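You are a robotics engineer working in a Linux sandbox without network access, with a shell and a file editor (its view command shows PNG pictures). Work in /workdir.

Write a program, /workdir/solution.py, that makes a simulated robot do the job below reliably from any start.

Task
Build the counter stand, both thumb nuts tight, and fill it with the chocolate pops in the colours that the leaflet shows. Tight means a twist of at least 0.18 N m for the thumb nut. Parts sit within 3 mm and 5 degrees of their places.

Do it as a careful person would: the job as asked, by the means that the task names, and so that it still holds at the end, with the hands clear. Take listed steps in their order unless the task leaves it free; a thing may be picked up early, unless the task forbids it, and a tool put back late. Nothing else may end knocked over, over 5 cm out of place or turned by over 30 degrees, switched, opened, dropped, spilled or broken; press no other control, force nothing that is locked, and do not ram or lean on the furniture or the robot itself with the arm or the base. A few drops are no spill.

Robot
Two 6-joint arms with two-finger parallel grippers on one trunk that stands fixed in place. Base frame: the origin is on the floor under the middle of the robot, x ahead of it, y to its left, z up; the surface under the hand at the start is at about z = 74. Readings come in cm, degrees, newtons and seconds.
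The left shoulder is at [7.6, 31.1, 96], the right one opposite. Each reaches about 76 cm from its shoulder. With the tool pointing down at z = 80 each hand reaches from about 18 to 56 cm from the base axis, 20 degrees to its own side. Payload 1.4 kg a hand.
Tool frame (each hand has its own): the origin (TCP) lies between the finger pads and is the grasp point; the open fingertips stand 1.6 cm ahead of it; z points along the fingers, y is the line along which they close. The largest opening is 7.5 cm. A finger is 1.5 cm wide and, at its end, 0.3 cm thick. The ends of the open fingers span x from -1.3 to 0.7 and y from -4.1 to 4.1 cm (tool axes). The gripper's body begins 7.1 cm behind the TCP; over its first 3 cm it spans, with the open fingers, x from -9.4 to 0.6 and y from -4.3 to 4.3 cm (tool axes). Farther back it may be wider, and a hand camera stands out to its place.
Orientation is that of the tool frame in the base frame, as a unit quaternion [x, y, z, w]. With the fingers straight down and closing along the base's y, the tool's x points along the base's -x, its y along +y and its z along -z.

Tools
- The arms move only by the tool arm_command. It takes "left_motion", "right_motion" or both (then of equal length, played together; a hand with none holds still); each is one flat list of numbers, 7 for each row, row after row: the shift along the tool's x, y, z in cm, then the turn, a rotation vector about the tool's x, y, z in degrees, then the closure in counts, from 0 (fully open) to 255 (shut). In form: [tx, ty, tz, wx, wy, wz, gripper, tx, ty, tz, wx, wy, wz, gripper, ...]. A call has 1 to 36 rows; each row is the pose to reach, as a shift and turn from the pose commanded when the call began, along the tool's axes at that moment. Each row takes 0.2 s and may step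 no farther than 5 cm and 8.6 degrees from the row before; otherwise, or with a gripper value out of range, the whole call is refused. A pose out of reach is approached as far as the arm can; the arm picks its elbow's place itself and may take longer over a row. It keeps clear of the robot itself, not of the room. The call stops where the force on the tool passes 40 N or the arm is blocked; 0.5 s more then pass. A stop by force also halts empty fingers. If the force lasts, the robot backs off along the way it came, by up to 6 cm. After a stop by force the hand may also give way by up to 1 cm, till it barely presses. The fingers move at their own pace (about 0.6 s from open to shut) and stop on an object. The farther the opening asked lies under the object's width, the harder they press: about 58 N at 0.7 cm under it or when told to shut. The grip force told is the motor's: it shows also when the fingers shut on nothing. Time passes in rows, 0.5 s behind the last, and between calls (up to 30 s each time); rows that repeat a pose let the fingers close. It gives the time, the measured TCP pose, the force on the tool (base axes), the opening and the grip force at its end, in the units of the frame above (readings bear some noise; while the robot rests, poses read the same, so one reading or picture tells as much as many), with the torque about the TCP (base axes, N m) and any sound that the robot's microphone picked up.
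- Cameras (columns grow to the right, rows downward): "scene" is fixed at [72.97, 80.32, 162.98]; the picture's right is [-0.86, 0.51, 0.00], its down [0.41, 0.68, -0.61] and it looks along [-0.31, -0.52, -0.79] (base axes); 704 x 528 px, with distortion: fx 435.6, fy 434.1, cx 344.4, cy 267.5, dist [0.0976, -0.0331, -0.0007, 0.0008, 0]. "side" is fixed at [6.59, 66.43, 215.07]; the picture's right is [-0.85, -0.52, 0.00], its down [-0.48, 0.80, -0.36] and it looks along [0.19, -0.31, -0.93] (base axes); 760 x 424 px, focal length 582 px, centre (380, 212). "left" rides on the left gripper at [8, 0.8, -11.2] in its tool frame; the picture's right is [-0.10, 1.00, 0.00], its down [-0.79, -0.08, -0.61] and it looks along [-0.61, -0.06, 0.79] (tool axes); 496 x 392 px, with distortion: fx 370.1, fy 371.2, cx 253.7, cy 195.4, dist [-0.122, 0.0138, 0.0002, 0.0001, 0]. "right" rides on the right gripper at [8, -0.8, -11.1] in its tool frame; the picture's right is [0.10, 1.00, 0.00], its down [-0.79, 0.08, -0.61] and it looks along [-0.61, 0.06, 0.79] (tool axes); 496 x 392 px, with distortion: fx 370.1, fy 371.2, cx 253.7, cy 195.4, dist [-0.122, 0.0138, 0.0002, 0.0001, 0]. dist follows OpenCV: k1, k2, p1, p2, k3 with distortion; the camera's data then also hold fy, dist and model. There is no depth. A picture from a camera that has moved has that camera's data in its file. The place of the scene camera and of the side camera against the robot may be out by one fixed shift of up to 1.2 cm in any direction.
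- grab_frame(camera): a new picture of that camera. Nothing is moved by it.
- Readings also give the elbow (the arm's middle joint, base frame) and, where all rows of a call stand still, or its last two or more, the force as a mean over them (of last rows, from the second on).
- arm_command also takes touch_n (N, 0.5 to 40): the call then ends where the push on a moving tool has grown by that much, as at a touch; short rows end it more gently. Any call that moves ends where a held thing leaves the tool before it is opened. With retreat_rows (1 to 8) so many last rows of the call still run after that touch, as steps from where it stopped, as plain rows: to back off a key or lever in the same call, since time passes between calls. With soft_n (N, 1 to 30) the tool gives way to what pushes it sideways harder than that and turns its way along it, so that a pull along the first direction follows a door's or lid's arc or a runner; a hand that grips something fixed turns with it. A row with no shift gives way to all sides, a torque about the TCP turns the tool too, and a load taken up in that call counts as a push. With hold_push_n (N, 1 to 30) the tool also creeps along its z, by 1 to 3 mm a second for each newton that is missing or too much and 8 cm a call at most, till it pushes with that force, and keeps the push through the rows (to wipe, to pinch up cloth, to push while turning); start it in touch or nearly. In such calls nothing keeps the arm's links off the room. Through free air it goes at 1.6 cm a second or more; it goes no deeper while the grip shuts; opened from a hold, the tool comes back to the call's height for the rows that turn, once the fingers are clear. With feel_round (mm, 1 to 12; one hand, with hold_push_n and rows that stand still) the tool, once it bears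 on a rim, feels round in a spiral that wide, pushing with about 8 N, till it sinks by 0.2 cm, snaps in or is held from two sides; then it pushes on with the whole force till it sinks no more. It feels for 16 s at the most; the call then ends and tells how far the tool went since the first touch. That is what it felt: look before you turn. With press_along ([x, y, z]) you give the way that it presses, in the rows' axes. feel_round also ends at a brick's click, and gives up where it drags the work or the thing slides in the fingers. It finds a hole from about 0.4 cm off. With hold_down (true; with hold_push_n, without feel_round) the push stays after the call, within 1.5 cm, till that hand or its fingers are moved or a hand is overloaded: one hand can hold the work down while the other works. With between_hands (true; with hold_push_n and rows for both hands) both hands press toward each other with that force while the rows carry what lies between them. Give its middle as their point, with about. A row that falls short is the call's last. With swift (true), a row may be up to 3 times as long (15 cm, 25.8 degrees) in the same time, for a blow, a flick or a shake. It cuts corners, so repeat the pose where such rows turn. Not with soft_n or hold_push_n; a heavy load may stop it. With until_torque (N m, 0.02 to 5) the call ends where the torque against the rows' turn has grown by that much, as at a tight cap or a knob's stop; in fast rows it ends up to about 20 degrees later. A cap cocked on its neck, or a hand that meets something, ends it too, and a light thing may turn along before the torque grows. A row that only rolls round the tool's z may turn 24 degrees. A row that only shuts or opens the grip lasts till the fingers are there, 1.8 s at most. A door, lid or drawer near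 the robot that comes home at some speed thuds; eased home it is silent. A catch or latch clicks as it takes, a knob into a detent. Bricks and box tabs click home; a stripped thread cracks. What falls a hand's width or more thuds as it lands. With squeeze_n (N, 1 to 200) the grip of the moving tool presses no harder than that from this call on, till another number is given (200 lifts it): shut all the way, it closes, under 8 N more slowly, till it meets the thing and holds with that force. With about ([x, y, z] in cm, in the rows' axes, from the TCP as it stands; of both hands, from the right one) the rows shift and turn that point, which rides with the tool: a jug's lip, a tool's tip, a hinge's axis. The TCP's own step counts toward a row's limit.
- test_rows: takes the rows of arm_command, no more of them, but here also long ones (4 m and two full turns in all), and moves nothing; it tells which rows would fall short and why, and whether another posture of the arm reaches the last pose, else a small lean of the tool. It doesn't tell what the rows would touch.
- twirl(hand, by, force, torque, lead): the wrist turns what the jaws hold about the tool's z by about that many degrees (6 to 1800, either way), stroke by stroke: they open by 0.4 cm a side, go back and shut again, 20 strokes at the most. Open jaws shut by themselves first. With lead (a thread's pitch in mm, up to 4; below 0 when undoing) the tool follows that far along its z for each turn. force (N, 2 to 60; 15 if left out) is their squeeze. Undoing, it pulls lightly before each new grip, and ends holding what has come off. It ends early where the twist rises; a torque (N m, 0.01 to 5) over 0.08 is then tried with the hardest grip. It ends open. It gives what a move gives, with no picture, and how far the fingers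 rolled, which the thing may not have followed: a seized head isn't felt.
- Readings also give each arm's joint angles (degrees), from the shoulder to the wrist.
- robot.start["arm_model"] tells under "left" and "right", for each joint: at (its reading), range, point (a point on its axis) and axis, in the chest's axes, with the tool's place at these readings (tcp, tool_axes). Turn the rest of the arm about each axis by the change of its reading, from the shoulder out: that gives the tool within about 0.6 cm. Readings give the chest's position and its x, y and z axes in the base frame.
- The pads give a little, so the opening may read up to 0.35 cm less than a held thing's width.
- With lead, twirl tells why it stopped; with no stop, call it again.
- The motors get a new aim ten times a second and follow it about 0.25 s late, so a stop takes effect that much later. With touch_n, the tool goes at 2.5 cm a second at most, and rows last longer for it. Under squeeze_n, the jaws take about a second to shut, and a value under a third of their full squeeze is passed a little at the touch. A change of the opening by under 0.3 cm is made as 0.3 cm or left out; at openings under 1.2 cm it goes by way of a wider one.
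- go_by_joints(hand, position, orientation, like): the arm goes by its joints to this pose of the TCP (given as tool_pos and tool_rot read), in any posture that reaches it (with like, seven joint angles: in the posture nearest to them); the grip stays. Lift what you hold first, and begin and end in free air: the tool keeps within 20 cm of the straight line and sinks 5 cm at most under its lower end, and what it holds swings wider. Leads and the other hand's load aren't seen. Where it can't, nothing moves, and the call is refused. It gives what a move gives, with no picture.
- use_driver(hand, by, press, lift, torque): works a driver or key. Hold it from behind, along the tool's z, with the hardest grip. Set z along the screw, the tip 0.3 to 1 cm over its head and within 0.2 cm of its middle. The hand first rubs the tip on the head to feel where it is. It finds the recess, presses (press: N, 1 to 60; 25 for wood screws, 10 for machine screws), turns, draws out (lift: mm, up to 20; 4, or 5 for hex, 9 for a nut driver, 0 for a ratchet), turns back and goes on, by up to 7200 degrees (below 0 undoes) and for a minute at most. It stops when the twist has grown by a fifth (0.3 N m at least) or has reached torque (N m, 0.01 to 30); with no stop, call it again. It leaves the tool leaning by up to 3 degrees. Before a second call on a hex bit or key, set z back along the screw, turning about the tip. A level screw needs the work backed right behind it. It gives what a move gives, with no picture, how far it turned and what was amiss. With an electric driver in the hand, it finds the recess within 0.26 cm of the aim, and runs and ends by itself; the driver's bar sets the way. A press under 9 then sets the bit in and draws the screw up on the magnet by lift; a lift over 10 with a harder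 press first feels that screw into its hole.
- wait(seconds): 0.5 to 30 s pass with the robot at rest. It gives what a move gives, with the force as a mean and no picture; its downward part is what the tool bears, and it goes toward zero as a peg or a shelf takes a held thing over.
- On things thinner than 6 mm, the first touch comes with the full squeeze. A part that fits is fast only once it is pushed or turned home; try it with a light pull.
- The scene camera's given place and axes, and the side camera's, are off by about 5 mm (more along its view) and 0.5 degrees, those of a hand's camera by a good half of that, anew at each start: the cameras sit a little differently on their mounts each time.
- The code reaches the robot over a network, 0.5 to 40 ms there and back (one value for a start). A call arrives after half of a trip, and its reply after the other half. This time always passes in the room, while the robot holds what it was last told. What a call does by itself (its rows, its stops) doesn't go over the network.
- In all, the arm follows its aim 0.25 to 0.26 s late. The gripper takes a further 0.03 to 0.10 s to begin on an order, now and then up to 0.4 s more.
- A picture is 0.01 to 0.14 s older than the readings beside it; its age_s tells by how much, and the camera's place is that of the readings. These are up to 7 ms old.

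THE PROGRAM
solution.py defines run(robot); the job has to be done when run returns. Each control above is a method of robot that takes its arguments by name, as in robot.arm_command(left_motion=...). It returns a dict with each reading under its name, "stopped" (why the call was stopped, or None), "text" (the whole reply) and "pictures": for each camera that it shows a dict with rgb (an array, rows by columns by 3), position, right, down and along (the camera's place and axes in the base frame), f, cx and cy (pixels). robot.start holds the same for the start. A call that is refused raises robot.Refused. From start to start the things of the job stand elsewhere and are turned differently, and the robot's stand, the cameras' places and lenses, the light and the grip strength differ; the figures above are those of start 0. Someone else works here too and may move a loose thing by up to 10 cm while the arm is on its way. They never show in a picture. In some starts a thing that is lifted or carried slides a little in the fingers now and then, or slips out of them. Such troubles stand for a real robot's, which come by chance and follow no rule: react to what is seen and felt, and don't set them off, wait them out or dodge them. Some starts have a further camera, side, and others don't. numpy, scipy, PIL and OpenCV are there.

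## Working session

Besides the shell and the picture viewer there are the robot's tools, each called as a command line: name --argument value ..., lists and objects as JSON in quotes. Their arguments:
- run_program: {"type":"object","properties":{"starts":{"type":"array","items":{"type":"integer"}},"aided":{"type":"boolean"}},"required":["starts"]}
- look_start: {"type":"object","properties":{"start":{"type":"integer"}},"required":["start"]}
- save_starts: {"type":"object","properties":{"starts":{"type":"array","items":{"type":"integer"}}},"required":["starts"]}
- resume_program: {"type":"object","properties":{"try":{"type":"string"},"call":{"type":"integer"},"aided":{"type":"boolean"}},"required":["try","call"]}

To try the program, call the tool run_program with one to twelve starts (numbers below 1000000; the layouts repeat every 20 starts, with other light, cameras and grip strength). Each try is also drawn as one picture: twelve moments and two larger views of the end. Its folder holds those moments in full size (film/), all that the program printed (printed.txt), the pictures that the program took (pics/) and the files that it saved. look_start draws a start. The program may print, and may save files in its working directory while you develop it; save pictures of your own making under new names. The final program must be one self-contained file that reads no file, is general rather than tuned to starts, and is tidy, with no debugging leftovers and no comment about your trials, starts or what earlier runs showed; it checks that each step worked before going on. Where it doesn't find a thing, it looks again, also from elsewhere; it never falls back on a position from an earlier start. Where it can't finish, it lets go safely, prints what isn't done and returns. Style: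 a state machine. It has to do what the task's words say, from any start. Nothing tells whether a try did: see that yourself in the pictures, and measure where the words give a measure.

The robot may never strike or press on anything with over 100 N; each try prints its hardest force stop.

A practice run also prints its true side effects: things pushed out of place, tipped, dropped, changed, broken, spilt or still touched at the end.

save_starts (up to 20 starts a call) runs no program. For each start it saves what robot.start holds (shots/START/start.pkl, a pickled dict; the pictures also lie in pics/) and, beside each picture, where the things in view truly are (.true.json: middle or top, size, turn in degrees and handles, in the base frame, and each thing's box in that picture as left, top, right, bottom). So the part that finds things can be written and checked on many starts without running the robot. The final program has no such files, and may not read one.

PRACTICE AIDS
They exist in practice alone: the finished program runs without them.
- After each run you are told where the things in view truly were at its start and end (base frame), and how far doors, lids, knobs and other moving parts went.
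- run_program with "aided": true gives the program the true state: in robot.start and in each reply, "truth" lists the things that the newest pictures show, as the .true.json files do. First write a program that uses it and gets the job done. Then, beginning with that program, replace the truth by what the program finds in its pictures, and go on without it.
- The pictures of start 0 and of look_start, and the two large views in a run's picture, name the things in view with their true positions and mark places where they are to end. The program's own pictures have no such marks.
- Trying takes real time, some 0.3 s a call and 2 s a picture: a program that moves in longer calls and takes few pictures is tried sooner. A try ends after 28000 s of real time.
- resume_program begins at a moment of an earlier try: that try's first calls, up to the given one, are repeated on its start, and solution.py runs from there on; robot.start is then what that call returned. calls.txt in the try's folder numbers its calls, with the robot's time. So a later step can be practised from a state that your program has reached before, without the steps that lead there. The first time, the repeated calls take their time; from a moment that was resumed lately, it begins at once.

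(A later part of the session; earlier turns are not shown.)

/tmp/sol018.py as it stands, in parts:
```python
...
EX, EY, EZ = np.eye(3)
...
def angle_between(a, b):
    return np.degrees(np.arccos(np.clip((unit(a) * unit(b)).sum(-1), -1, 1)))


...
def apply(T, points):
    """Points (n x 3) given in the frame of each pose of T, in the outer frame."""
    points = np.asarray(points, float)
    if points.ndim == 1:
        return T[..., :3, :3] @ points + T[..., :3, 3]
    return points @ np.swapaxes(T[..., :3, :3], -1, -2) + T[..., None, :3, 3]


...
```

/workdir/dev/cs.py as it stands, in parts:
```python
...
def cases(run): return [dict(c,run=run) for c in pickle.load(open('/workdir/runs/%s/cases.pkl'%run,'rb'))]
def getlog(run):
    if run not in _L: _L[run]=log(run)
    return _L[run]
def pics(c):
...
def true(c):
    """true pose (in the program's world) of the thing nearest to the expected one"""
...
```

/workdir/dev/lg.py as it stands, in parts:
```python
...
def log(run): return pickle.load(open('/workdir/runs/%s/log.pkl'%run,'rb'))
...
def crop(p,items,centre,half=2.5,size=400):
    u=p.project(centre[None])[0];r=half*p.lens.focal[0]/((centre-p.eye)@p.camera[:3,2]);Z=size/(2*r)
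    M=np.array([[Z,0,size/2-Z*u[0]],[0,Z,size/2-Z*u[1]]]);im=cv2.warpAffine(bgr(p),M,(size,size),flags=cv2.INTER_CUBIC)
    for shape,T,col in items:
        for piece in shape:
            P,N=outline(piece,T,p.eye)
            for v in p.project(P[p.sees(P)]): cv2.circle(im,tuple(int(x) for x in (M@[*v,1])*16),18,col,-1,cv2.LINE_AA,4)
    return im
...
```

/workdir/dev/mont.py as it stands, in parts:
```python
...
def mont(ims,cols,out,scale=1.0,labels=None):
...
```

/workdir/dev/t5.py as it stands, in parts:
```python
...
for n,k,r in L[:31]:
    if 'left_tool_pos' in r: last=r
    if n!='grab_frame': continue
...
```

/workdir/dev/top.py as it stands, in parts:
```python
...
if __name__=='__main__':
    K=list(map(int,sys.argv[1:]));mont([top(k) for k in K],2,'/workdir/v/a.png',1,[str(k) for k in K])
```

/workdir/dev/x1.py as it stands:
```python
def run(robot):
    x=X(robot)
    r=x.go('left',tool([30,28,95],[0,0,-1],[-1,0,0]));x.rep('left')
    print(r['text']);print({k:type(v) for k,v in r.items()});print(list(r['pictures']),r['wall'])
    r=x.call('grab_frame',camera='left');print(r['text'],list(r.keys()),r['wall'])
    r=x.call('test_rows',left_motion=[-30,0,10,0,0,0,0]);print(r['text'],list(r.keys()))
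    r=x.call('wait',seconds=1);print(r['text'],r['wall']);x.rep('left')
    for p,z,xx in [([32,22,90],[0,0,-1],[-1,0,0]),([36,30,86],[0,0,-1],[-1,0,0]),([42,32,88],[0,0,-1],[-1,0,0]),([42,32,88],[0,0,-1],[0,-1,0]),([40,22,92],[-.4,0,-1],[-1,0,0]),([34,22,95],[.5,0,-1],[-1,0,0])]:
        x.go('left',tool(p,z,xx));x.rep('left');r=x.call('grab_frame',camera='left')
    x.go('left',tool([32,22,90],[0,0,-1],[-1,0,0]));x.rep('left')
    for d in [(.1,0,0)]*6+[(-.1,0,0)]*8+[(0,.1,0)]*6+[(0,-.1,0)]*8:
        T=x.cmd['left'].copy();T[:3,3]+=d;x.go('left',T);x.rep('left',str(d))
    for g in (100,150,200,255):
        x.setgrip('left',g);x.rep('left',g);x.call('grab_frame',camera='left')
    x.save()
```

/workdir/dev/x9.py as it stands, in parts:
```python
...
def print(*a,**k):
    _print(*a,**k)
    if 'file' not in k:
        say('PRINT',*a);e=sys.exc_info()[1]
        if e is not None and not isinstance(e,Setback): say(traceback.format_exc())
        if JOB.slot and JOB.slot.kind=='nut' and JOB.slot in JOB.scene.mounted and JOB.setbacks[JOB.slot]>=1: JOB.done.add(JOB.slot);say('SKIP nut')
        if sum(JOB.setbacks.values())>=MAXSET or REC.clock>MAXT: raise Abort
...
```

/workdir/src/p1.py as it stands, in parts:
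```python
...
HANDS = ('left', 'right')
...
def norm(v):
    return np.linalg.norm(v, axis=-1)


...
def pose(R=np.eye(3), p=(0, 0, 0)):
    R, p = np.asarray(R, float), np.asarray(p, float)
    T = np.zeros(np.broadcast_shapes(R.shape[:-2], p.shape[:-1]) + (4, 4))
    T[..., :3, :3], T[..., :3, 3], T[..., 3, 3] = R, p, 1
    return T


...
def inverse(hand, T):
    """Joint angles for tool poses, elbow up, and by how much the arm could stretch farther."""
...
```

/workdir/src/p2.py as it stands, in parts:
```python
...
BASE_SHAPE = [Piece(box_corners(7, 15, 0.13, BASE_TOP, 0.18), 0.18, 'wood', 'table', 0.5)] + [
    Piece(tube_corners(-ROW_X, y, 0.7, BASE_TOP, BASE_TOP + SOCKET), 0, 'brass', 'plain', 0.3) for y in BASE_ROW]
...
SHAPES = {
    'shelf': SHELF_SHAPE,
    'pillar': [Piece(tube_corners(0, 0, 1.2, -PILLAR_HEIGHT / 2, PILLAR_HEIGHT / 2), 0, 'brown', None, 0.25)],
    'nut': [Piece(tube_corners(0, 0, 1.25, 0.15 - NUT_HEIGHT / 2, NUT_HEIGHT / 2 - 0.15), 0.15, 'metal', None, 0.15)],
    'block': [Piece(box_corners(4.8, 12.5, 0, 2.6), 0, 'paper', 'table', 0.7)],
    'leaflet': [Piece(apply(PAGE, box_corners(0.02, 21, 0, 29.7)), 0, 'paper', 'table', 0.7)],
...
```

```bash
cd /workdir/dev; cat > tmp.py <<'E'
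from cs import *
L=getlog('021_start129')
for n in range(380,388):
    r=L[n][2];print(n,L[n][0],r['left_joint angles'],r['left_tool_pos'],r['left_elbow'],len(L[n][1].get('left_motion',[]))//7,r['clock'],r['stopped'])
print(L[383][2]['text'][:900]);print(L[384][2]['text'][:400])
print({k:(v['range']) for k,v in enumerate(L[0][2]['arm_model']['left']['joints'])} if 'joints' in L[0][2]['arm_model']['left'] else L[0][2]['arm_model']['left'].keys())
C=cases('021_start141');ims=[]
for c in C:
  if 835<c['n']<886:
        P=pics(c);t=true(c)
        print(c['n'],c['who'],c['kind'],len(P),'%.2f'%c['result'][1],'res-true',t and (apply(c['result'][0],-2.95*EZ)-t[0]),'tilt',t and t[1],'%.0f'%angle_between(c['result'][0][:3,2],EZ),[p.on_stand is not None for p in P])
        for p in P:
            im=crop(p,[(SHAPES[c['kind']],c['result'][0],(0,0,255)),(BASE_SHAPE[1:],c['stand'],(255,255,0))],apply(c['T'],-4*EZ),7,360);cv2.putText(im,'%d %s'%(c['n'],c['who'][1]),(3,14),0,.5,(0,255,255));ims.append(im)
mont(ims[-10:],5,'/workdir/v/a.png',1)
E
python tmp.py; sed -n '/^class Planner/,$p' ../src/p5.py | sed -n '/def stroke/,/^    def /p'
```

```text
380 arm_command [6.9, 70.1, 0.0, 25.0, 75.3, 109.3, 73.5] [60.41, 24.98, 84.45] [32.61, 26.79, 105.0] 8 569.2 None
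381 arm_command [6.9, 72.2, 0.0, 23.0, 77.4, 109.3, 73.4] [59.77, 25.03, 83.39] [32.92, 26.79, 104.09] 7 571.1 None
382 arm_command [6.7, 73.5, 0.0, 17.6, 79.2, 109.2, 73.1] [60.59, 25.05, 84.73] [33.09, 26.81, 103.5] 1 572.7 None
383 arm_command [3.8, 54.2, 0.0, 53.0, 53.0, 88.1, -3.5] [58.46, 26.21, 85.8] [29.4, 28.4, 111.39] 16 576.5 None
384 arm_command [1.5, 71.0, 0.0, 17.5, 77.3, 70.6, -64.2] [61.35, 26.77, 87.11] [33.0, 29.31, 104.59] 13 579.8 None
385 arm_command [1.4, 75.4, 0.0, 14.4, 82.2, 70.6, -64.5] [59.47, 26.97, 84.32] [33.51, 29.3, 102.71] 7 581.0 None
386 arm_command [1.3, 70.3, 0.0, 17.7, 78.4, 70.6, -64.7] [60.98, 26.92, 87.59] [32.8, 29.39, 104.89] 1 581.9 None
387 arm_command [6.7, 68.7, 0.0, 24.6, 77.2, 108.8, 72.7] [59.92, 25.11, 85.77] [32.4, 26.9, 105.62] 23 587.3 None
clock: 576.5
left_tool_pos: [58.46, 26.21, 85.8]
left_tool_rot: [0.065, 0.983, -0.017, 0.172]
left_wrist_force: [-1.2, -0.2, 0.2]
left_moment: [0.02, 0.03, 0.0]
left_finger_gap: 2.75
left_gripper_force: 33.0
left_joint angles: [3.8, 54.2, 0.0, 53.0, 53.0, 88.1, -3.5]
left_elbow: [29.4, 28.4, 111.39]
right_tool_pos: [20.11, -49.87, 107.82]
right_tool_rot: [0.438, 0.847, -0.139, 0.267]
right_wrist_force: [0.6, -0.5, 0.4]
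right_moment: [-0.01, -0.03, 0.0]
right_finger_gap: 0.48
right_gripper_force: 0.1
right_joint angles: [-54.5, -24.5, 0.0, 104.9, 64.7, 90.2, 0.1]
right_elbow: [0.8, -22.71, 119.99]
left joints allow a turn about the tool's z of: [110.0, -120.0]
chest position: [0.01, 0.02, 96.0]
chest axes: [[1.0, 0.0, 0.0], [0.0, 1.0, 0.0], [0.0, 0.0, 1.0]]
clock: 579.8
left_tool_pos: [61.35, 26.77, 87.11]
left_tool_rot: [0.548, 0.81, -0.08, 0.191]
left_wrist_force: [-3.2, 1.5, 7.2]
left_moment: [-0.07, -0.22, 0.03]
left_finger_gap: 2.73
left_gripper_force: 32.4
left_joint angles: [1.5, 71.0, 0.0, 17.5, 77.3, 70.6, -64.2]
left_elbow: [33.0, 29.31, 104.59]
right_tool_pos: [20.11, -49.87, 107.82]
right_tool_rot: [0.438, 0.847, -0.139, 0.267]
right_wris
dict_keys(['at', 'range', 'point', 'axis', 'slides', 'tcp', 'tool_axes'])
839 ['measure', 'measure_in_hand', 'pick'] milk 1 0.64 res-true [-0.47  0.61  0.1 ] tilt 79 79 [False]
846 ['measure', 'line_up', 'insert'] milk 2 0.67 res-true [ 0.02  0.33 -0.01] tilt 0 4 [True, True]
851 ['measure', 'line_up', 'insert'] milk 2 0.67 res-true [ 0.03  0.16 -0.41] tilt 4 2 [True, True]
864 ['measure', 'in_socket', 'insert'] milk 2 0.62 res-true [ 0.03  0.41 -0.33] tilt 4 2 [True, True]
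868 ['measure', 'line_up', 'insert'] milk 2 0.62 res-true [ 0.06  0.38 -0.09] tilt 4 1 [True, True]
885 ['measure', 'in_socket', 'insert'] milk 2 0.68 res-true [0.05 0.29 0.28] tilt 9 6 [True, True]
    def stroke(self, centre, solids):
        """The hand, the first tool pose and the angle of a long clockwise stroke about a seated nut."""
        tools = pinches(centre + 0.1 * EZ, EY[None], NUT_WIDTH, centre[2] - NUT_HEIGHT / 2 + 0.45, 0.7, pad=(-0.2, 0, 0.9))[0]
        arcs = turned(tools[:, None], vec(0, 0, -np.arange(0, 720, STROKE_STEP)), centre)
        best = (0,)
        for hand in HANDS:
            q, margin = self.joints(hand, arcs)
            free = (margin > 5) & (self.joints(hand, arcs @ pose(p=-BACK_OFF * EZ))[1] > 1)
            free[free] = self.rig.room(hand, q[free], solids, NUT_WIDTH + STROKE_GAP, NO_LOAD) > 0.2
            for arc, runs in zip(arcs, (ndimage.label(row)[0] for row in free)):
                run = arc[runs == 1 + np.bincount(runs, minlength=2)[1:].argmax()]
                span = min((len(run) - 1) * STROKE_STEP, 220)
                merit = span * (1 - angle_between(arc[0, :3, 2], -EZ) / 120)
                best = (merit, hand, run[0], span) if merit > best[0] else best
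        if best[0] < 20:
            raise Setback('no hand has room to turn the nut')
        return best[1:]
```

```bash
cd /workdir; sed -n '1,140p' src/p1.py | grep -v '^$' | sed -n '20,140p'
```

```text
    return np.linalg.norm(v, axis=-1)
def unit(v):
    v = np.asarray(v, float)
    return v / (norm(v)[..., None] + 1e-12)
def vec(*columns):
    return np.stack(np.broadcast_arrays(*columns), -1).astype(float)
def grid(*axes):
    return np.stack(np.meshgrid(*axes, indexing='ij'), -1).reshape(-1, len(axes)).astype(float)
def heading(angle):
    return vec(np.cos(np.radians(angle)), np.sin(np.radians(angle)), 0)
def bearing(v):
    return np.degrees(np.arctan2(v[..., 1], v[..., 0]))
def angle_between(a, b):
    return np.degrees(np.arccos(np.clip((unit(a) * unit(b)).sum(-1), -1, 1)))
def rot(v):
    v = np.asarray(v, float)
    return Rotation.from_rotvec(v.reshape(-1, 3), degrees=True).as_matrix().reshape(v.shape + (3,))
def rotvec(R):
    return Rotation.from_matrix(R.reshape(-1, 3, 3)).as_rotvec(degrees=True).reshape(R.shape[:-1])
def pose(R=np.eye(3), p=(0, 0, 0)):
    R, p = np.asarray(R, float), np.asarray(p, float)
    T = np.zeros(np.broadcast_shapes(R.shape[:-2], p.shape[:-1]) + (4, 4))
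    T[..., :3, :3], T[..., :3, 3], T[..., 3, 3] = R, p, 1
    return T
def flat(x, y, yaw=0.0, z=TABLE):
    return pose(rot(vec(0, 0, yaw)), vec(x, y, z))
def along(p, z, x=(0.6, 0.64, 0.48)):
    """The pose at p with the given z axis and its x axis as near to x as can be."""
    z = unit(z)
    y = unit(np.cross(z, x))
    return pose(np.stack(np.broadcast_arrays(np.cross(y, z), y, z), -1), p)
def inv(T):
    R = np.swapaxes(T[..., :3, :3], -1, -2)
    return pose(R, -(R @ T[..., :3, 3:])[..., 0])
def apply(T, points):
    """Points (n x 3) given in the frame of each pose of T, in the outer frame."""
    points = np.asarray(points, float)
    if points.ndim == 1:
        return T[..., :3, :3] @ points + T[..., :3, 3]
    return points @ np.swapaxes(T[..., :3, :3], -1, -2) + T[..., None, :3, 3]
def shifted(T, shift):
    return pose(T[..., :3, :3], T[..., :3, 3] + shift)
def twisted(T, twist):
    return pose(rot(twist[..., :3]) @ T[..., :3, :3], T[..., :3, 3] + twist[..., 3:])
def twist_to(A, B):
    """The twist, in base axes, that takes pose A to pose B."""
    turn = rotvec(B[..., :3, :3] @ np.swapaxes(A[..., :3, :3], -1, -2))
    return np.concatenate([turn, B[..., :3, 3] - A[..., :3, 3]], -1)
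def turned(T, turn, pivot):
    """T turned by a rotation vector about a point."""
    R = rot(turn)
    return pose(R @ T[..., :3, :3], (R @ (T[..., :3, 3] - pivot)[..., None])[..., 0] + pivot)
def spread(*sigmas):
    return np.diag(np.square(np.hstack(sigmas)))
# ---------------------------------------------------------------------------------- kinematics
SIDE = {'left': 1, 'right': -1}
JOINT_AXES = np.array([EZ, EY, EY, EY, EZ, EX])
LINKS = np.array([[0, 0, 0], [2, 0, 0], [0, 0, 26.4], [24.5, 0, 6], [7.4, 0, 0], [0, 0, 0]])
FLANGE_TO_TOOL = pose([[0, 0, 1], [0, 1, 0], [-1, 0, 0]], [16.63, 0, -4.4])
JOINT_LOW = np.array([-110, -88, -76, -88, -88, -118.0])
JOINT_HIGH = np.array([110, 118, 85, 88, 88, 118.0])
def shoulder(hand):
    return np.array([6.0, 30.0 * SIDE[hand], 96.0])
def camera_mount(hand):
    side = SIDE[hand]
    return along([8.04, 0.8 * side, -11.15], [-0.609, -0.06 * side, 0.791], [-0.0985 * side, 0.995, 0])
def joint_frames(hand, q):
    frames = [pose(p=shoulder(hand))]
```

```bash
cd /workdir; sed -n '/^class Rig/,$p' src/p4.py | grep -v '^$'
```

```text
class Rig:
    """The two arms and their cameras, spoken to in true poses."""
    def __init__(self, robot):
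        self.robot, self.reply, self.calibration = robot, robot.start, Calibration()
        self.aim = {hand: self.read_pose(hand) for hand in HANDS}
        self.grip = {hand: closure(self.gap(hand) + 0.1) for hand in HANDS}
        self.load = {hand: NO_LOAD for hand in HANDS}
        self.lenses, self.rested = {}, True
    def read_pose(self, hand):
        return pose(Rotation.from_quat(self.reply[hand + '_tool_rot']).as_matrix(), self.reply[hand + '_tool_pos'])
    def q(self, hand):
        return inverse(hand, self.read_pose(hand))[0]
    def tool(self, hand):
        return self.calibration.tool(hand, self.q(hand))
    def posture(self, hand, T):
        return self.calibration.joints(hand, T)[0]
    def gap(self, hand):
        return self.reply[hand + '_finger_gap']
    def twist(self, hand):
        """The torque on the tool about the upright."""
        return self.reply[hand + '_moment'][2]
    def spheres(self, hand, q=None, gap=None, load=None):
        """Spheres over an arm and what it holds; by default as it stands now."""
        q = self.q(hand) if q is None else q
        own = [hand_spheres(hand, self.gap(hand) if gap is None else gap), self.load[hand] if load is None else load]
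        return np.concatenate([link_spheres(hand, q), place_spheres(self.calibration.tool(hand, q), np.vstack(own))], -2)
    def arm_solids(self, hand, spare=1.5):
        """An arm as an obstacle to the other one."""
        coarse = np.vstack([vec([0, -1.5, -2, -7, -2, -7], [0, 0, 3, 3, -3, -3], [0, -3, -7, -7, -7, -7], 3.5),
                            [[-4.4, 0, -13, 4], [8.5, 0, -12, 2], [3.5, 0, -12, 2]], self.load[hand]])
        spheres = np.vstack([link_spheres(hand, self.q(hand)), place_spheres(self.tool(hand), coarse)])
        return [globe(s[:3], s[3] + spare) for s in spheres]
    def room(self, hand, q, solids, gap=None, load=None):
        """The clearance of postures from the solids, the robot's body and the own upper arm."""
        spheres = self.spheres(hand, q, gap, load)
        own = norm(spheres[..., :3, None, :3] - spheres[..., None, 12:, :3]) - 5.5 - spheres[..., None, 12:, 3]
        return np.minimum(clearance(spheres[..., 2:, :], solids + ROBOT_BODY), own.min((-1, -2)))
    def send(self, hand, poses, **options):
        """Plays poses, as the arm reads them, one in each row. Tells whether all were played."""
        for first in range(0, len(poses), 36):
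            batch = poses[first:first + 36]
            steps = inv(self.aim[hand]) @ batch
            rows = np.column_stack([steps[:, :3, 3], rotvec(steps[:, :3, :3]), np.full(len(batch), self.grip[hand])])
            self.reply = self.robot.arm_command(**{hand + '_motion': rows.ravel().tolist()}, **options)
            self.aim[hand], self.rested = batch[-1], False
            if self.reply['stopped']:
                self.aim[hand] = self.read_pose(hand)
                return False
        return True
    def follow(self, hand, path, pace=1.0, **options):
        """Moves through a dense path of postures at a share of the top speed, easing in and out."""
        poses = np.concatenate([self.aim[hand][None], forward(hand, path)])
        twists = twist_to(poses[:-1], poses[1:])
        swings = np.abs(np.diff(inverse(hand, poses)[0][:, :4], axis=0)).max(1)
        spans = np.max([norm(twists[:, 3:]) / 4.6, norm(twists[:, :3]) / 8, swings / 7], 0) + 1e-9
        marks = np.append(0, np.cumsum(spans))
        speed = np.ones(1)
        while len(speed) < 2 or speed.sum() * pace < marks[-1]:
            rows = np.arange(len(speed) + 1)
            speed = np.minimum(1, 0.3 * (1 + np.minimum(rows, rows[::-1])))
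        wanted = np.cumsum(speed) / speed.sum() * marks[-1]
        at = np.minimum(np.searchsorted(marks, wanted) - 1, len(spans) - 1)
        return self.send(hand, twisted(poses[at], twists[at] * ((wanted - marks[at]) / spans[at])[:, None]), **options)
    def resync(self, hand):
        """In free air, takes the arm's aim to be where the arm is."""
        self.aim[hand] = self.read_pose(hand)
    def aimed(self, hand):
        """The true pose that the arm is aiming at."""
        return self.calibration.tool(hand, inverse(hand, self.aim[hand])[0])
    def trace(self, hand, poses, pace=0.4, **options):
        return self.follow(hand, self.calibration.joints(hand, poses)[0], pace, **options)
    def slide(self, hand, T, pace=0.4, **options):
        """Moves the aim in a straight line to the true pose T."""
        return self.trace(hand, straight(self.aimed(hand), T)[1:], pace, **options)
    def settle(self, hand, T, points, tolerance, tries=8):
        """In free air, nudges the arm until the given points of the tool lie as they do at T."""
        for attempt in range(tries + 1):
            now = self.tool(hand)
            miss = norm((apply(now, points) - apply(T, points)) * [1, 1, 0.4]).max()
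            if miss < tolerance or attempt == tries:
                return miss
            self.resync(hand)
            self.slide(hand, twisted(now, twist_to(now, T) * (1 if attempt == 0 else 0.7)), 0.3)
    def set_gap(self, hand, gap, squeeze=200):
        self.grip[hand] = closure(gap)
        self.send(hand, self.aim[hand][None], squeeze_n=squeeze)
        return self.gap(hand)
    def route(self, hand, goal, solids):
        """A dense free path of postures from the present one to the goal, or None."""
        start = self.q(hand)
        groups = [[solid for solid in solids if isinstance(solid, Unknown) == unknown] for unknown in (False, True)]
        groups = [(group, self.room(hand, np.array([start, goal]), group)) for group in groups if group]
        def raised(q):
            T = self.calibration.tool(hand, q)
            inward = unit((shoulder(hand) - T[:3, 3]) * [1, 1, 0])
            shifts = np.array([up * EZ + back * inward for up in (4, 9, 16) for back in (0, 4, 10)])
            options, margin = self.calibration.joints(hand, shifted(T, shifts))
            return [[]] + [[option] for option in options[margin > 0]]
        middles = RNG.uniform([-25, -35, -35, 0, -30, -30], [25, 25, 35, 85, 30, 30], (12, 6))
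        middles[:, [0, 5]] += (start + goal)[[0, 5]] / 2
        middles = [[]] + [[q] for q in np.clip(middles, JOINT_LOW + 3, JOINT_HIGH - 3)]
        routes = [[start] + a + m + b + [goal] for a in raised(start) for m in middles for b in raised(goal)]
        routes.sort(key=lambda stops: sum(effort(a, b) + 0.2 for a, b in zip(stops, stops[1:])))
        tips, known = self.calibration.tool(hand, np.array([start, goal]))[:, :3, 3], {}
        def spare(a, b):
            """The least clearance on a leg, apart from what is owed to the tightness of the ends."""
            key = a.tobytes() + b.tobytes()
            if key not in known:
                path = joint_line([a, b], 1.8)
                away = norm(self.calibration.tool(hand, path)[:, None, :3, 3] - tips)
                rooms = [(self.room(hand, path, group), (ends - 0.15 + 0.2 * away).min(1)) for group, ends in groups]
                known[key] = min(room[room < owed].min(initial=FAR) for room, owed in rooms)
            return known[key]
        for needed in (1.8, 0.7):
            for stops in routes:
                if all(spare(a, b) > needed for a, b in zip(stops, stops[1:])):
                    return joint_line(stops)
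        return None
    def reach(self, hand, goal, solids, pace=1.0):
        """Goes to a posture through free air, if there is a way; the other arm makes room if it has to."""
        other = OTHER[hand]
        blocked = clearance(self.spheres(hand, goal), self.arm_solids(other), 0) < 0.5
        path = None if blocked else self.route(hand, goal, solids + self.arm_solids(other))
        if path is None and not len(self.load[other]) and effort(self.q(other), PARKED[other]) > 0.2:
            if self.go_along(other, self.route(other, PARKED[other], solids + self.arm_solids(hand))):
                path = self.route(hand, goal, solids + self.arm_solids(other))
        return self.go_along(hand, path, pace)
    def travel(self, hand, goal, solids, pace=1.0):
        """Goes to a posture, if need be by way of the parked one."""
        if not self.reach(hand, goal, solids, pace):
            if not all(self.reach(hand, q, solids, pace) for q in (PARKED[hand], goal)):
                raise Setback('no free way for the %s arm' % hand)
    def park(self, hand, solids):
        if effort(self.q(hand), PARKED[hand]) > 0.2:
            self.travel(hand, PARKED[hand], solids)
    def go_along(self, hand, path, pace=1.0):
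        if path is None:
            return False
        self.resync(hand)
        if not self.follow(hand, path[1:], pace):
            raise Setback('the %s arm was stopped: %s' % (hand, self.reply['stopped']))
        return True
    def rest(self):
        """Lets the arms come to rest, if they have just moved."""
        if not self.rested:
            self.reply, self.rested = self.robot.wait(seconds=0.5), True
    def picture(self, hand):
        self.rest()
        data = self.robot.grab_frame(camera=hand)['pictures'][hand]
        lens = self.lenses.setdefault(hand, Lens(data))
        lens.learn_table(data['rgb'])
        q, model = self.q(hand), self.calibration
        picture = Picture(data['rgb'], lens, hand, q, self.gap(hand), model.camera(hand, q), model.camera_doubt(hand, q))
        arm = self.spheres(OTHER[hand], load=NO_LOAD)
        local = apply(inv(picture.camera), arm[:, :3])
        picture.blockers = arm[(np.abs(local[:, :2]) < [0.9, 0.72] * local[:, 2:] + 1.5 * arm[:, 3:] + 1).all(1)]
        return picture
    def viewpoints(self, hand, target, near, far, lowest=25, count=3000):
        """Random postures in which the camera has the target in the free top of its picture."""
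        rise = np.arcsin(RNG.uniform(np.sin(np.radians(lowest)), 1, count))
        back = heading(RNG.uniform(0, 360, count)) * np.cos(rise)[:, None] + EZ * np.sin(rise)[:, None]
        cameras = along(target + back * RNG.uniform(near, far, (count, 1)), -back, RNG.normal(size=(count, 3)))
        cameras = cameras @ pose(rot(vec(RNG.uniform(-17, -11, count), RNG.uniform(-10, 10, count), 0)))
        q, margin = self.calibration.joints(hand, cameras @ inv(self.calibration.lens(hand)))
        easy = (margin > 4) & (np.abs(q[:, 0]) < 78)
        return q[easy], cameras[easy]
```

View /workdir/v/a.png

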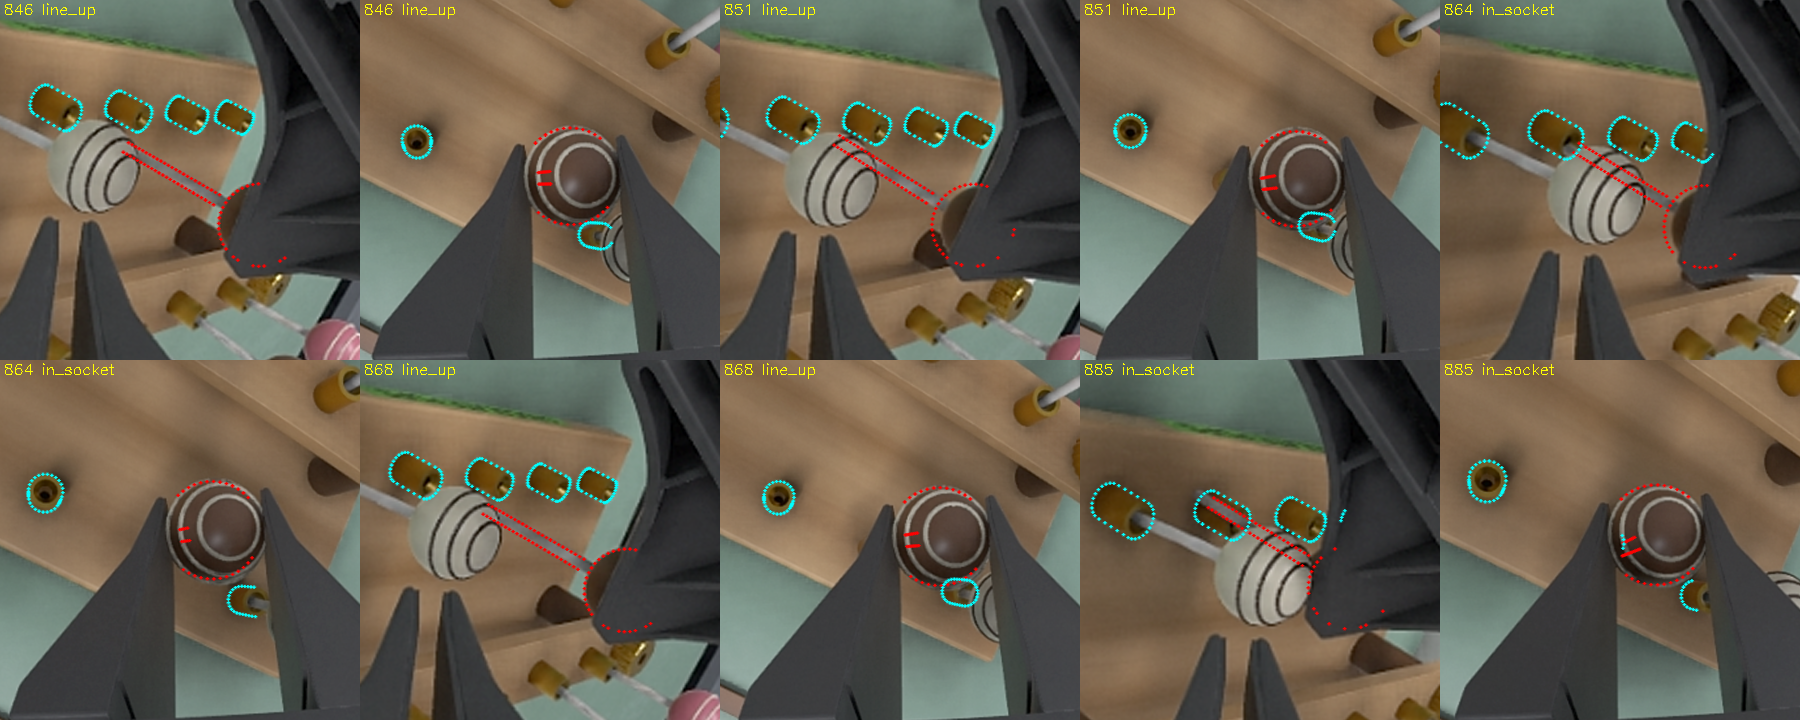

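```bash
cd /workdir/dev; sed -n '/^def inverse/,/^def effort/p' ../src/p1.py | grep -v '^$' | head -40; cat > tmp.py <<'E'
from cs import *
import os
rows=[];S=[]
for run in sorted(glob.glob('/workdir/runs/02[01]_start*'))+sorted(glob.glob('/workdir/runs/019_start*')):
    run=os.path.basename(run)
    try: L=log(run)
    except Exception: continue
    last=None
    for n,(name,k,r) in enumerate(L):
        if 'left_tool_pos' not in r: continue
        if last is not None:
          for h in HANDS:
            m=k.get(h+'_motion')
            still=name=='wait' or name=='arm_command' and m is not None and len(m)==7 and norm(m[:6])<1e-3
            if still and prevhand==h: rows.append((min(r[h+'_joint angles'][3],last[h+'_joint angles'][3]),norm(np.subtract(r[h+'_tool_pos'],last[h+'_tool_pos'])),int(run[-3:]),n,inverse(h,pose(Rotation.from_quat(r[h+'_tool_rot']).as_matrix(),r[h+'_tool_pos']))[0][2],r[h+'_joint angles'][3]))
        if name=='arm_command': prevhand='left' if 'left_motion' in k else 'right'
        last=r
R=np.array(rows);print(np.polyfit(R[:,5],R[:,4],1))
for a,b in zip([0,15,18,21,24,27,30,35,40,50,70],[15,18,21,24,27,30,35,40,50,70,200]):
    s=R[(R[:,0]>=a)&(R[:,0]<b)]
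    if len(s): print(a,b,len(s),np.percentile(s[:,1],[50,90,99,100]))
print(R[np.argsort(-R[:,1])[:14],:4])
E
python tmp.py
```

```text
def inverse(hand, T):
    """Joint angles for tool poses, elbow up, and by how much the arm could stretch farther."""
    x, y, z = (T[..., :3, i] for i in range(3))
    wrist = T[..., :3, 3] - 4.4 * x - 16.63 * z - shoulder(hand)
    swing = bearing(wrist)
    out, side = heading(swing), heading(swing + 90)
    pitch = np.arctan2(-z[..., 2], (z * out).sum(-1))
    normal = out * np.sin(pitch)[..., None] + EZ * np.cos(pitch)[..., None]
    roll = np.arctan2((y * normal).sum(-1), -(x * normal).sum(-1))
    yaw = np.arcsin(np.clip((z * side).sum(-1), -1, 1))
    r = norm(wrist[..., :2]) - 2 - 7.4 * np.cos(pitch)
    h = wrist[..., 2] + 7.4 * np.sin(pitch)
    upper, fore = 26.4, np.hypot(24.5, 6)
    bend = np.arccos(np.clip((r * r + h * h - upper ** 2 - fore ** 2) / (2 * upper * fore), -1, 1))
    lift = np.arctan2(r, h) - np.arctan2(fore * np.sin(bend), upper + fore * np.cos(bend))
    elbow = bend - np.arctan2(24.5, 6)
    nod = (pitch - lift - elbow + np.pi) % (2 * np.pi) - np.pi
    q = np.degrees(vec(np.radians(swing), lift, elbow, nod, yaw, roll))
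    return q, upper + fore - np.hypot(r, h)
def leeway(q, stretch):
    """How far a posture is from its limits, in degrees; 1 cm of stretch counts as 10."""
    joints = np.minimum(q - JOINT_LOW, JOINT_HIGH - q)[..., [0, 1, 3, 4, 5]].min(-1)
    return np.minimum(np.minimum(joints, JOINT_HIGH[2] - q[..., 2]), 10 * stretch)
class Calibration:
    """Where the hands and their cameras truly are, learnt from their views of the stand's base.
    The 25 numbers of an arm: joint zeroes, sag of four joints per cm of lever, twist of the arm's
    mount, shift of the tool, twist of the camera on the tool.
    """
    MEAN = np.hstack([np.zeros(6), [0.008, 0.002, 0.04, 0.017], np.zeros(15)])
    SIGMA = np.hstack([[0.2] * 3, [2.5] * 3, [0.008, 0.006, 0.015, 0.015], [0.47] * 3, [0.63] * 3,
                       [0.08] * 3, [0.22] * 3, [0.26] * 3])
    SCATTER = spread([0.08] * 3, [0.05] * 3)
    Sight = namedtuple('Sight', 'hand q camera weight place')
    def __init__(self):
        self.errors = {hand: self.MEAN.copy() for hand in HANDS}
        self.doubt = {hand: spread(self.SIGMA) for hand in HANDS}
        self.finger_sights = {hand: [] for hand in HANDS}
        self.sights, self.places, self.drifts = [], [], []
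        self.place_doubt = np.zeros((3, 3))
    @propertyTraceback (most recent call last):
  File "/workdir/dev/tmp.py", line 15, in <module>
    if still and prevhand==h: rows.append((min(r[h+'_joint angles'][3],last[h+'_joint angles'][3]),norm(np.subtract(r[h+'_tool_pos'],last[h+'_tool_pos'])),int(run[-3:]),n,inverse(h,pose(Rotation.from_quat(r[h+'_tool_rot']).as_matrix(),r[h+'_tool_pos']))[0][2],r[h+'_joint angles'][3]))
                 ^^^^^^^^
NameError: name 'prevhand' is not defined
```

```bash
cd /workdir; grep -v '^$' src/p5.py
```

```text
# ------------------------------------------------------------------------------------ planning
# A place for a thing: its pose there, from how high above it the thing is lowered, and the turns
# about its axis with which it may sit there.
Place = namedtuple('Place', 'pose entry spins')
Plan = namedtuple('Plan', 'hand grip width target merit')
Drag = namedtuple('Drag', 'hand first shift')
ANY_SPIN = np.arange(0, 360, 10.0)
TILTS = np.concatenate([np.arange(-42, 43, 7.0), np.outer([-1, 1], [47, 50, 52, 54, 56, 59, 65]).ravel()])
SPARE_GAP, STROKE_GAP, RELEASE_GAP, BACK_OFF, HOVER = 1.3, 1.1, 0.8, 4.0, 2.0
STROKE_STEP, LEAN, HANDY_REACH = 5.0, 12, 65
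def pinches(centres, closings, width, floor, lift, penalty=0.0, pad=(0, 0, 0.7)):
    """Tool poses that pinch at centres along closing directions, at all tilts about these directions.
    The tool rises by up to lift to keep its tips above the floor. Gives poses, widths and penalties.
    """
    centres, y = (np.repeat(v, len(TILTS), 0) for v in np.broadcast_arrays(centres, closings))
    down = unit(y * y[:, 2:] - EZ)
    z = (rot(y * np.resize(TILTS, len(y))[:, None]) @ down[..., None])[..., 0]
    tools = along(centres, z, np.cross(y, z)) @ pose(p=-np.array(pad))
    tips = np.vstack([finger_corners(side, width + SPARE_GAP)[0] for side in (1, -1)])
    rise = np.maximum(floor - apply(tools, tips)[..., 2].min(1), 0) / -down[:, 2]
    keep = rise <= lift
    return shifted(tools, -down * rise[:, None])[keep], np.full(keep.sum(), width), (penalty + 3 * rise)[keep]
def leaning(directions, angle):
    return np.vstack([unit(directions + sign * np.tan(np.radians(angle)) * EZ) for sign in (1, -1)])
def pop_grips(T):
    ball, axis, around = T[:3, 3], T[:3, 2], heading(ANY_SPIN)
    sets = [pinches(ball, y[np.abs(y @ axis) < 0.66], 2 * BALL, TABLE + 0.3, 0.3, penalty, (0, 0, pad))
            for y, penalty, pad in ((around, 0, 0.7), (leaning(around, 8), 0.5, 0.7), (leaning(around, 15), 6, 1.1))]
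    lengthwise = around[np.abs(around @ axis) > 0.7]
    over_stick = unit(lengthwise - 0.3 * np.sign(lengthwise @ axis)[:, None] * EZ)
    sets.append(pinches(ball, over_stick, 2 * BALL, TABLE + 0.27, 0.42, 10, (0, 0, 1.1)))
    across = unit(np.cross(axis, EZ)) * [[1], [-1]] if abs(axis[2]) < 0.9 else around @ T[:3, :3].T
    for down in (2.8, 3.6, 4.6, 5.6):
        tools, widths, penalties = pinches(ball - down * axis, across, 2 * STICK_RADIUS, TABLE + 0.25, 0.85, 5 + down)
        free = clearance(place_spheres(tools, finger_spheres(2 * STICK_RADIUS)), [globe(ball, BALL)], 0) > 0.3
        sets.append((tools[free], widths[free], penalties[free]))
    return sets
def shelf_grips(T):
    across = heading(ANY_SPIN) @ T[:3, :3].T
    return [pinches(apply(T, [0, 0, 0.2]), across[[0, 18]], 4.0, max(T[2, 3] - 0.5, TABLE + 0.3), 0.25)] + [
        pinches(apply(T, [0, y, 1.6]), across, 1.4, T[2, 3] + 0.8, 0.4, 12) for y in SHELF_ROW[1:3]]
def round_grips(T, radius, half):
    axis, across = T[:3, 2], heading(ANY_SPIN) @ T[:3, :3].T
    level, centre = across[np.abs(across[:, 2]) < 0.2], T[:3, 3] + (half / 2 - 0.15) * axis * np.round(axis[2])
    floor = max(T[2, 3] - (half if abs(axis[2]) > 0.5 else radius), TABLE) + 0.28
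    return [pinches(centre, level, 2 * radius, floor, 0.55),
            pinches(centre, level, 2 * radius, floor, 0.3, 12, (-0.2, 0, 1.35)),
            pinches(centre, leaning(level, 13), 2 * radius, floor, 0.7, 17, (-0.2, 0, 1.35))]
def grips(thing):
    """The ways to grip a thing: tool poses, gripped widths and penalties."""
    if thing.kind in ROUND:
        sets = round_grips(thing.pose, *ROUND[thing.kind])
    else:
        sets = (shelf_grips if thing.kind == 'shelf' else pop_grips)(thing.pose)
    return [np.concatenate(column) for column in zip(*sets)]
def ease(margin):
    """The merit of a posture with this leeway."""
    return np.where(margin > 1, 10 * np.tanh(margin / 14), -np.inf)
class Planner:
    """Chooses grips, hands and resting places that keep clear of everything, and shuns grips tried in vain."""
    def __init__(self, rig):
        self.rig, self.joints = rig, rig.calibration.joints
        self.tried = []
    def tightness(self, hand, tools, gap, solids, least=0.2):
        """The merit of the clearance that the arm has through each row of tool poses."""
        q = self.joints(hand, tools)[0]
        room = np.empty(len(tools))
        for width in np.unique(gap):
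            chosen = np.broadcast_to(gap, room.shape) == width
            room[chosen] = self.rig.room(hand, q[chosen], solids, width, NO_LOAD).min(1)
        return np.where(room > least, 12 * np.minimum(room, 0.7), -np.inf)
    def takes(self, hand, thing, solids, bold=False):
        """The grips with which a hand can take a thing, as its poses in the tool's frame, widths and merits.
        Bold grips may be poor ones, or graze what is next to the thing.
        """
        tools, widths, penalties = grips(thing)
        for tool in self.tried:
            penalties = penalties + 12 * np.exp(-norm(twist_to(tool, tools) / np.repeat([30, 3], 3)) ** 2)
        ways = np.stack([tools, tools @ pose(p=-1.3 * EZ), tools @ pose(p=-2.6 * EZ), tools @ pose(p=-BACK_OFF * EZ),
                         shifted(tools, 2.5 * EZ)], 1)
        merits = ease(self.joints(hand, ways)[1].min(1)) - penalties
        fit = np.isfinite(merits)
        merits[fit] += self.tightness(hand, ways[fit], widths[fit] + SPARE_GAP, solids + thing.solids, 0.2 - 0.6 * bold)
        fit = np.isfinite(merits) if bold else merits > -16
        return inv(tools[fit]) @ thing.pose, widths[fit], merits[fit]
    def puts(self, hand, held, widths, merits, place, solids, least=0.2):
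        """The best plan to put a thing at a place, for its poses in the tool's frame; or None."""
        targets = place.pose @ pose(rot(vec(0, 0, place.spins)))
        tools = (targets[None] @ inv(held)[:, None]).reshape(-1, 4, 4)
        which, spin = np.divmod(np.arange(len(tools)), len(targets))
        within = (self.joints(hand, tools)[1] > 1) & (np.abs(tools[:, 2, 1]) < 0.7)
        tools, which, spin = tools[within], which[within], spin[within]
        ways = np.stack([tools, tools @ pose(p=-1.7 * EZ), tools @ pose(p=-3.4 * EZ),
                         shifted(tools, place.entry / 2 * EZ), shifted(tools, (place.entry + 2.5) * EZ)], 1)
        totals = merits[which] + 1.5 * ease(self.joints(hand, ways)[1].min(1)) - LEAN * (1 + tools[:, 2, 2])
        order = np.argsort(-totals + RNG.uniform(0, 2, len(totals)))[:np.isfinite(totals).sum()]
        best = None
        for first in range(0, min(len(order), 3000), 150):
            batch = order[first:first + 150]
            if best and best.merit > totals[batch].max() + 6:
                break
            final = totals[batch] + self.tightness(hand, ways[batch], widths[which[batch]] + RELEASE_GAP, solids, least)
            k = batch[final.argmax()]
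            if final.max() > (best.merit if best else -np.inf):
                best = Plan(hand, held[which[k]], widths[which[k]], targets[spin[k]], final.max())
        return best
    def direct(self, thing, place, solids, later=()):
        """The best plan to take a thing and put it at a place in one grip; or None."""
        plans = []
        for hand in HANDS:
            held, widths, merits = self.takes(hand, thing, solids + list(later))
            plans.append(len(held) and self.puts(hand, held, widths, merits, place, solids))
        return max(filter(None, plans), key=lambda plan: plan.merit, default=None)
    def can_take(self, thing, solids):
        return any(len(self.takes(hand, thing, solids)[0]) for hand in HANDS)
    def resting_places(self, kind, spots, solids):
        """Random places at which a small thing could be set down with room all round it."""
        for spot in RNG.permutation(spots):
            if kind in FLAVOURS:
                T = along(spot + BALL * EZ, -lying(RNG.uniform(-1, 1) * RNG.choice([75, 75, 180])))
            else:
                T = pose(p=spot + ROUND[kind][1] * EZ)
            spheres = place_spheres(T, spheres_of(kind))
            if clearance(spheres, solids, 0) > 2.4 and norm((spots - spheres[-1, :3])[:, :2]).min() < 1.5:
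                yield Place(T, 0.5, ANY_SPIN)
    def relay(self, holds, kind, place, spots, solids, later):
        """The best plan to set a thing down where it can be taken to its place, with the solids that stand later.
        The holds are, by hand, the thing's poses in the tool's frame with widths and merits.
        """
        plans = []
        for tried, rest in enumerate(self.resting_places(kind, spots, solids) if kind != 'shelf' else []):
            if tried > 150 or tried > 25 and sum(plan.merit > 0 for plan in plans) > 5:
                break
            firsts = [self.puts(hand, *(column[np.argsort(-hold[2])[:120]] for column in hold), rest, solids)
                      for hand, hold in holds.items() if len(hold[0])]
            first = max(filter(None, firsts), key=lambda plan: plan.merit, default=None)
            if first:
                second = self.direct(Thing(kind, rest.pose), place, solids, later)
                plans.append(first._replace(merit=0.3 * first.merit + (second.merit if second else -60)))
        return max(plans, key=lambda plan: plan.merit, default=None)
    def drag(self, thing, solids, count=4000):
        """The best stroke of shut fingertips that draws a far thing in, or swings its stick inward; or None."""
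        hand = min(HANDS, key=lambda h: norm(shoulder(h) - thing.point))
        if norm((thing.point - shoulder(hand))[:2]) < HANDY_REACH:
            return None
        outward = bearing(thing.point - shoulder(hand))
        if thing.kind in FLAVOURS:
            stick, radius = bearing(-thing.pose[:3, 2]), RNG.uniform(4, 6, (count, 1))
            swing = np.clip((outward - stick) % 360 - 180, -75, 75)
            if abs(swing) < 15:
                return None
            starts = radius * heading(stick - np.sign(swing) * RNG.uniform(12, 25, count))
            shifts, solids = radius * heading(stick + swing) - starts, solids + thing.solids[:1]
        else:
            starts, shifts = RNG.uniform(0.5, 3, (count, 1)) * heading(outward), np.tile(-6 * heading(outward), (count, 1))
        tilts = heading(RNG.normal(outward - 90, 15, count)) * RNG.uniform(35, 72, (count, 1))
        tools = along(thing.point + starts, -rot(tilts) @ EZ, RNG.normal(size=(count, 3))) @ pose(p=-1.6 * EZ)
        fit = self.joints(hand, tools)[1] > -5
        tools, shifts = shifted(tools[fit], vec(0, 0, [2])), shifts[fit]
        for _ in range(8):
            tools = shifted(tools, vec(0, 0, -clearance(place_spheres(tools, finger_spheres(SHUT)), thing.solids)))
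        ways = shifted(tools[:, None], shifts[:, None] * np.array([[0], [0], [0.5], [1], [1]]) + vec(0, 0, [3, 0.3, 0.3, 0.3, 3]))
        merits = ease(self.joints(hand, ways)[1].min(1)) - 12 * apply(tools, 1.6 * EZ)[:, 2]
        fit = np.isfinite(merits)
        merits[fit] += self.tightness(hand, ways[fit], SHUT, solids)
        return Drag(hand, tools[merits.argmax()], shifts[merits.argmax()]) if np.isfinite(merits).any() else None
    def stroke(self, centre, solids):
        """The hand, the first tool pose and the angle of a long clockwise stroke about a seated nut."""
        tools = pinches(centre + 0.1 * EZ, EY[None], NUT_WIDTH, centre[2] - NUT_HEIGHT / 2 + 0.45, 0.7, pad=(-0.2, 0, 0.9))[0]
        arcs = turned(tools[:, None], vec(0, 0, -np.arange(0, 720, STROKE_STEP)), centre)
        best = (0,)
        for hand in HANDS:
            q, margin = self.joints(hand, arcs)
            free = (margin > 5) & (self.joints(hand, arcs @ pose(p=-BACK_OFF * EZ))[1] > 1)
            free[free] = self.rig.room(hand, q[free], solids, NUT_WIDTH + STROKE_GAP, NO_LOAD) > 0.2
            for arc, runs in zip(arcs, (ndimage.label(row)[0] for row in free)):
                run = arc[runs == 1 + np.bincount(runs, minlength=2)[1:].argmax()]
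                span = min((len(run) - 1) * STROKE_STEP, 220)
                merit = span * (1 - angle_between(arc[0, :3, 2], -EZ) / 120)
                best = (merit, hand, run[0], span) if merit > best[0] else best
        if best[0] < 20:
            raise Setback('no hand has room to turn the nut')
        return best[1:]
```

```bash
cd /workdir/dev; sed -i 's/^    last=None$/    last=None;prevhand=None/' tmp.py; python tmp.py
```

```text
[  1. -90.]
0 15 1 [3.6 3.6 3.6 3.6]
15 18 5 [0.2  1.12 1.53 1.57]
21 24 5 [0.34 0.9  1.19 1.23]
24 27 4 [0.39 0.71 0.82 0.83]
27 30 6 [0.04 0.22 0.28 0.29]
30 35 70 [0.06 0.26 0.41 0.46]
35 40 102 [0.06 0.28 0.47 0.48]
40 50 256 [0.06 0.25 0.54 0.63]
50 70 639 [0.05 0.18 0.35 0.39]
70 200 1526 [0.03 0.12 0.23 0.47]
[[  14.4     3.6   129.    386.  ]
 [  17.6     1.57  129.    382.  ]
 [  23.4     1.23  129.    391.  ]
 [  26.9     0.83  129.    397.  ]
 [  45.4     0.63  128.    438.  ]
 [  47.      0.63  132.    574.  ]
 [  44.5     0.54  128.    428.  ]
 [  46.2     0.54  128.    380.  ]
 [  43.9     0.5   132.    589.  ]
 [  35.9     0.48  141.    414.  ]
 [  74.3     0.47  101.    176.  ]
 [  36.3     0.47  141.   1174.  ]
 [  32.      0.46  128.    595.  ]
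 [  16.9     0.44  139.    603.  ]]
```

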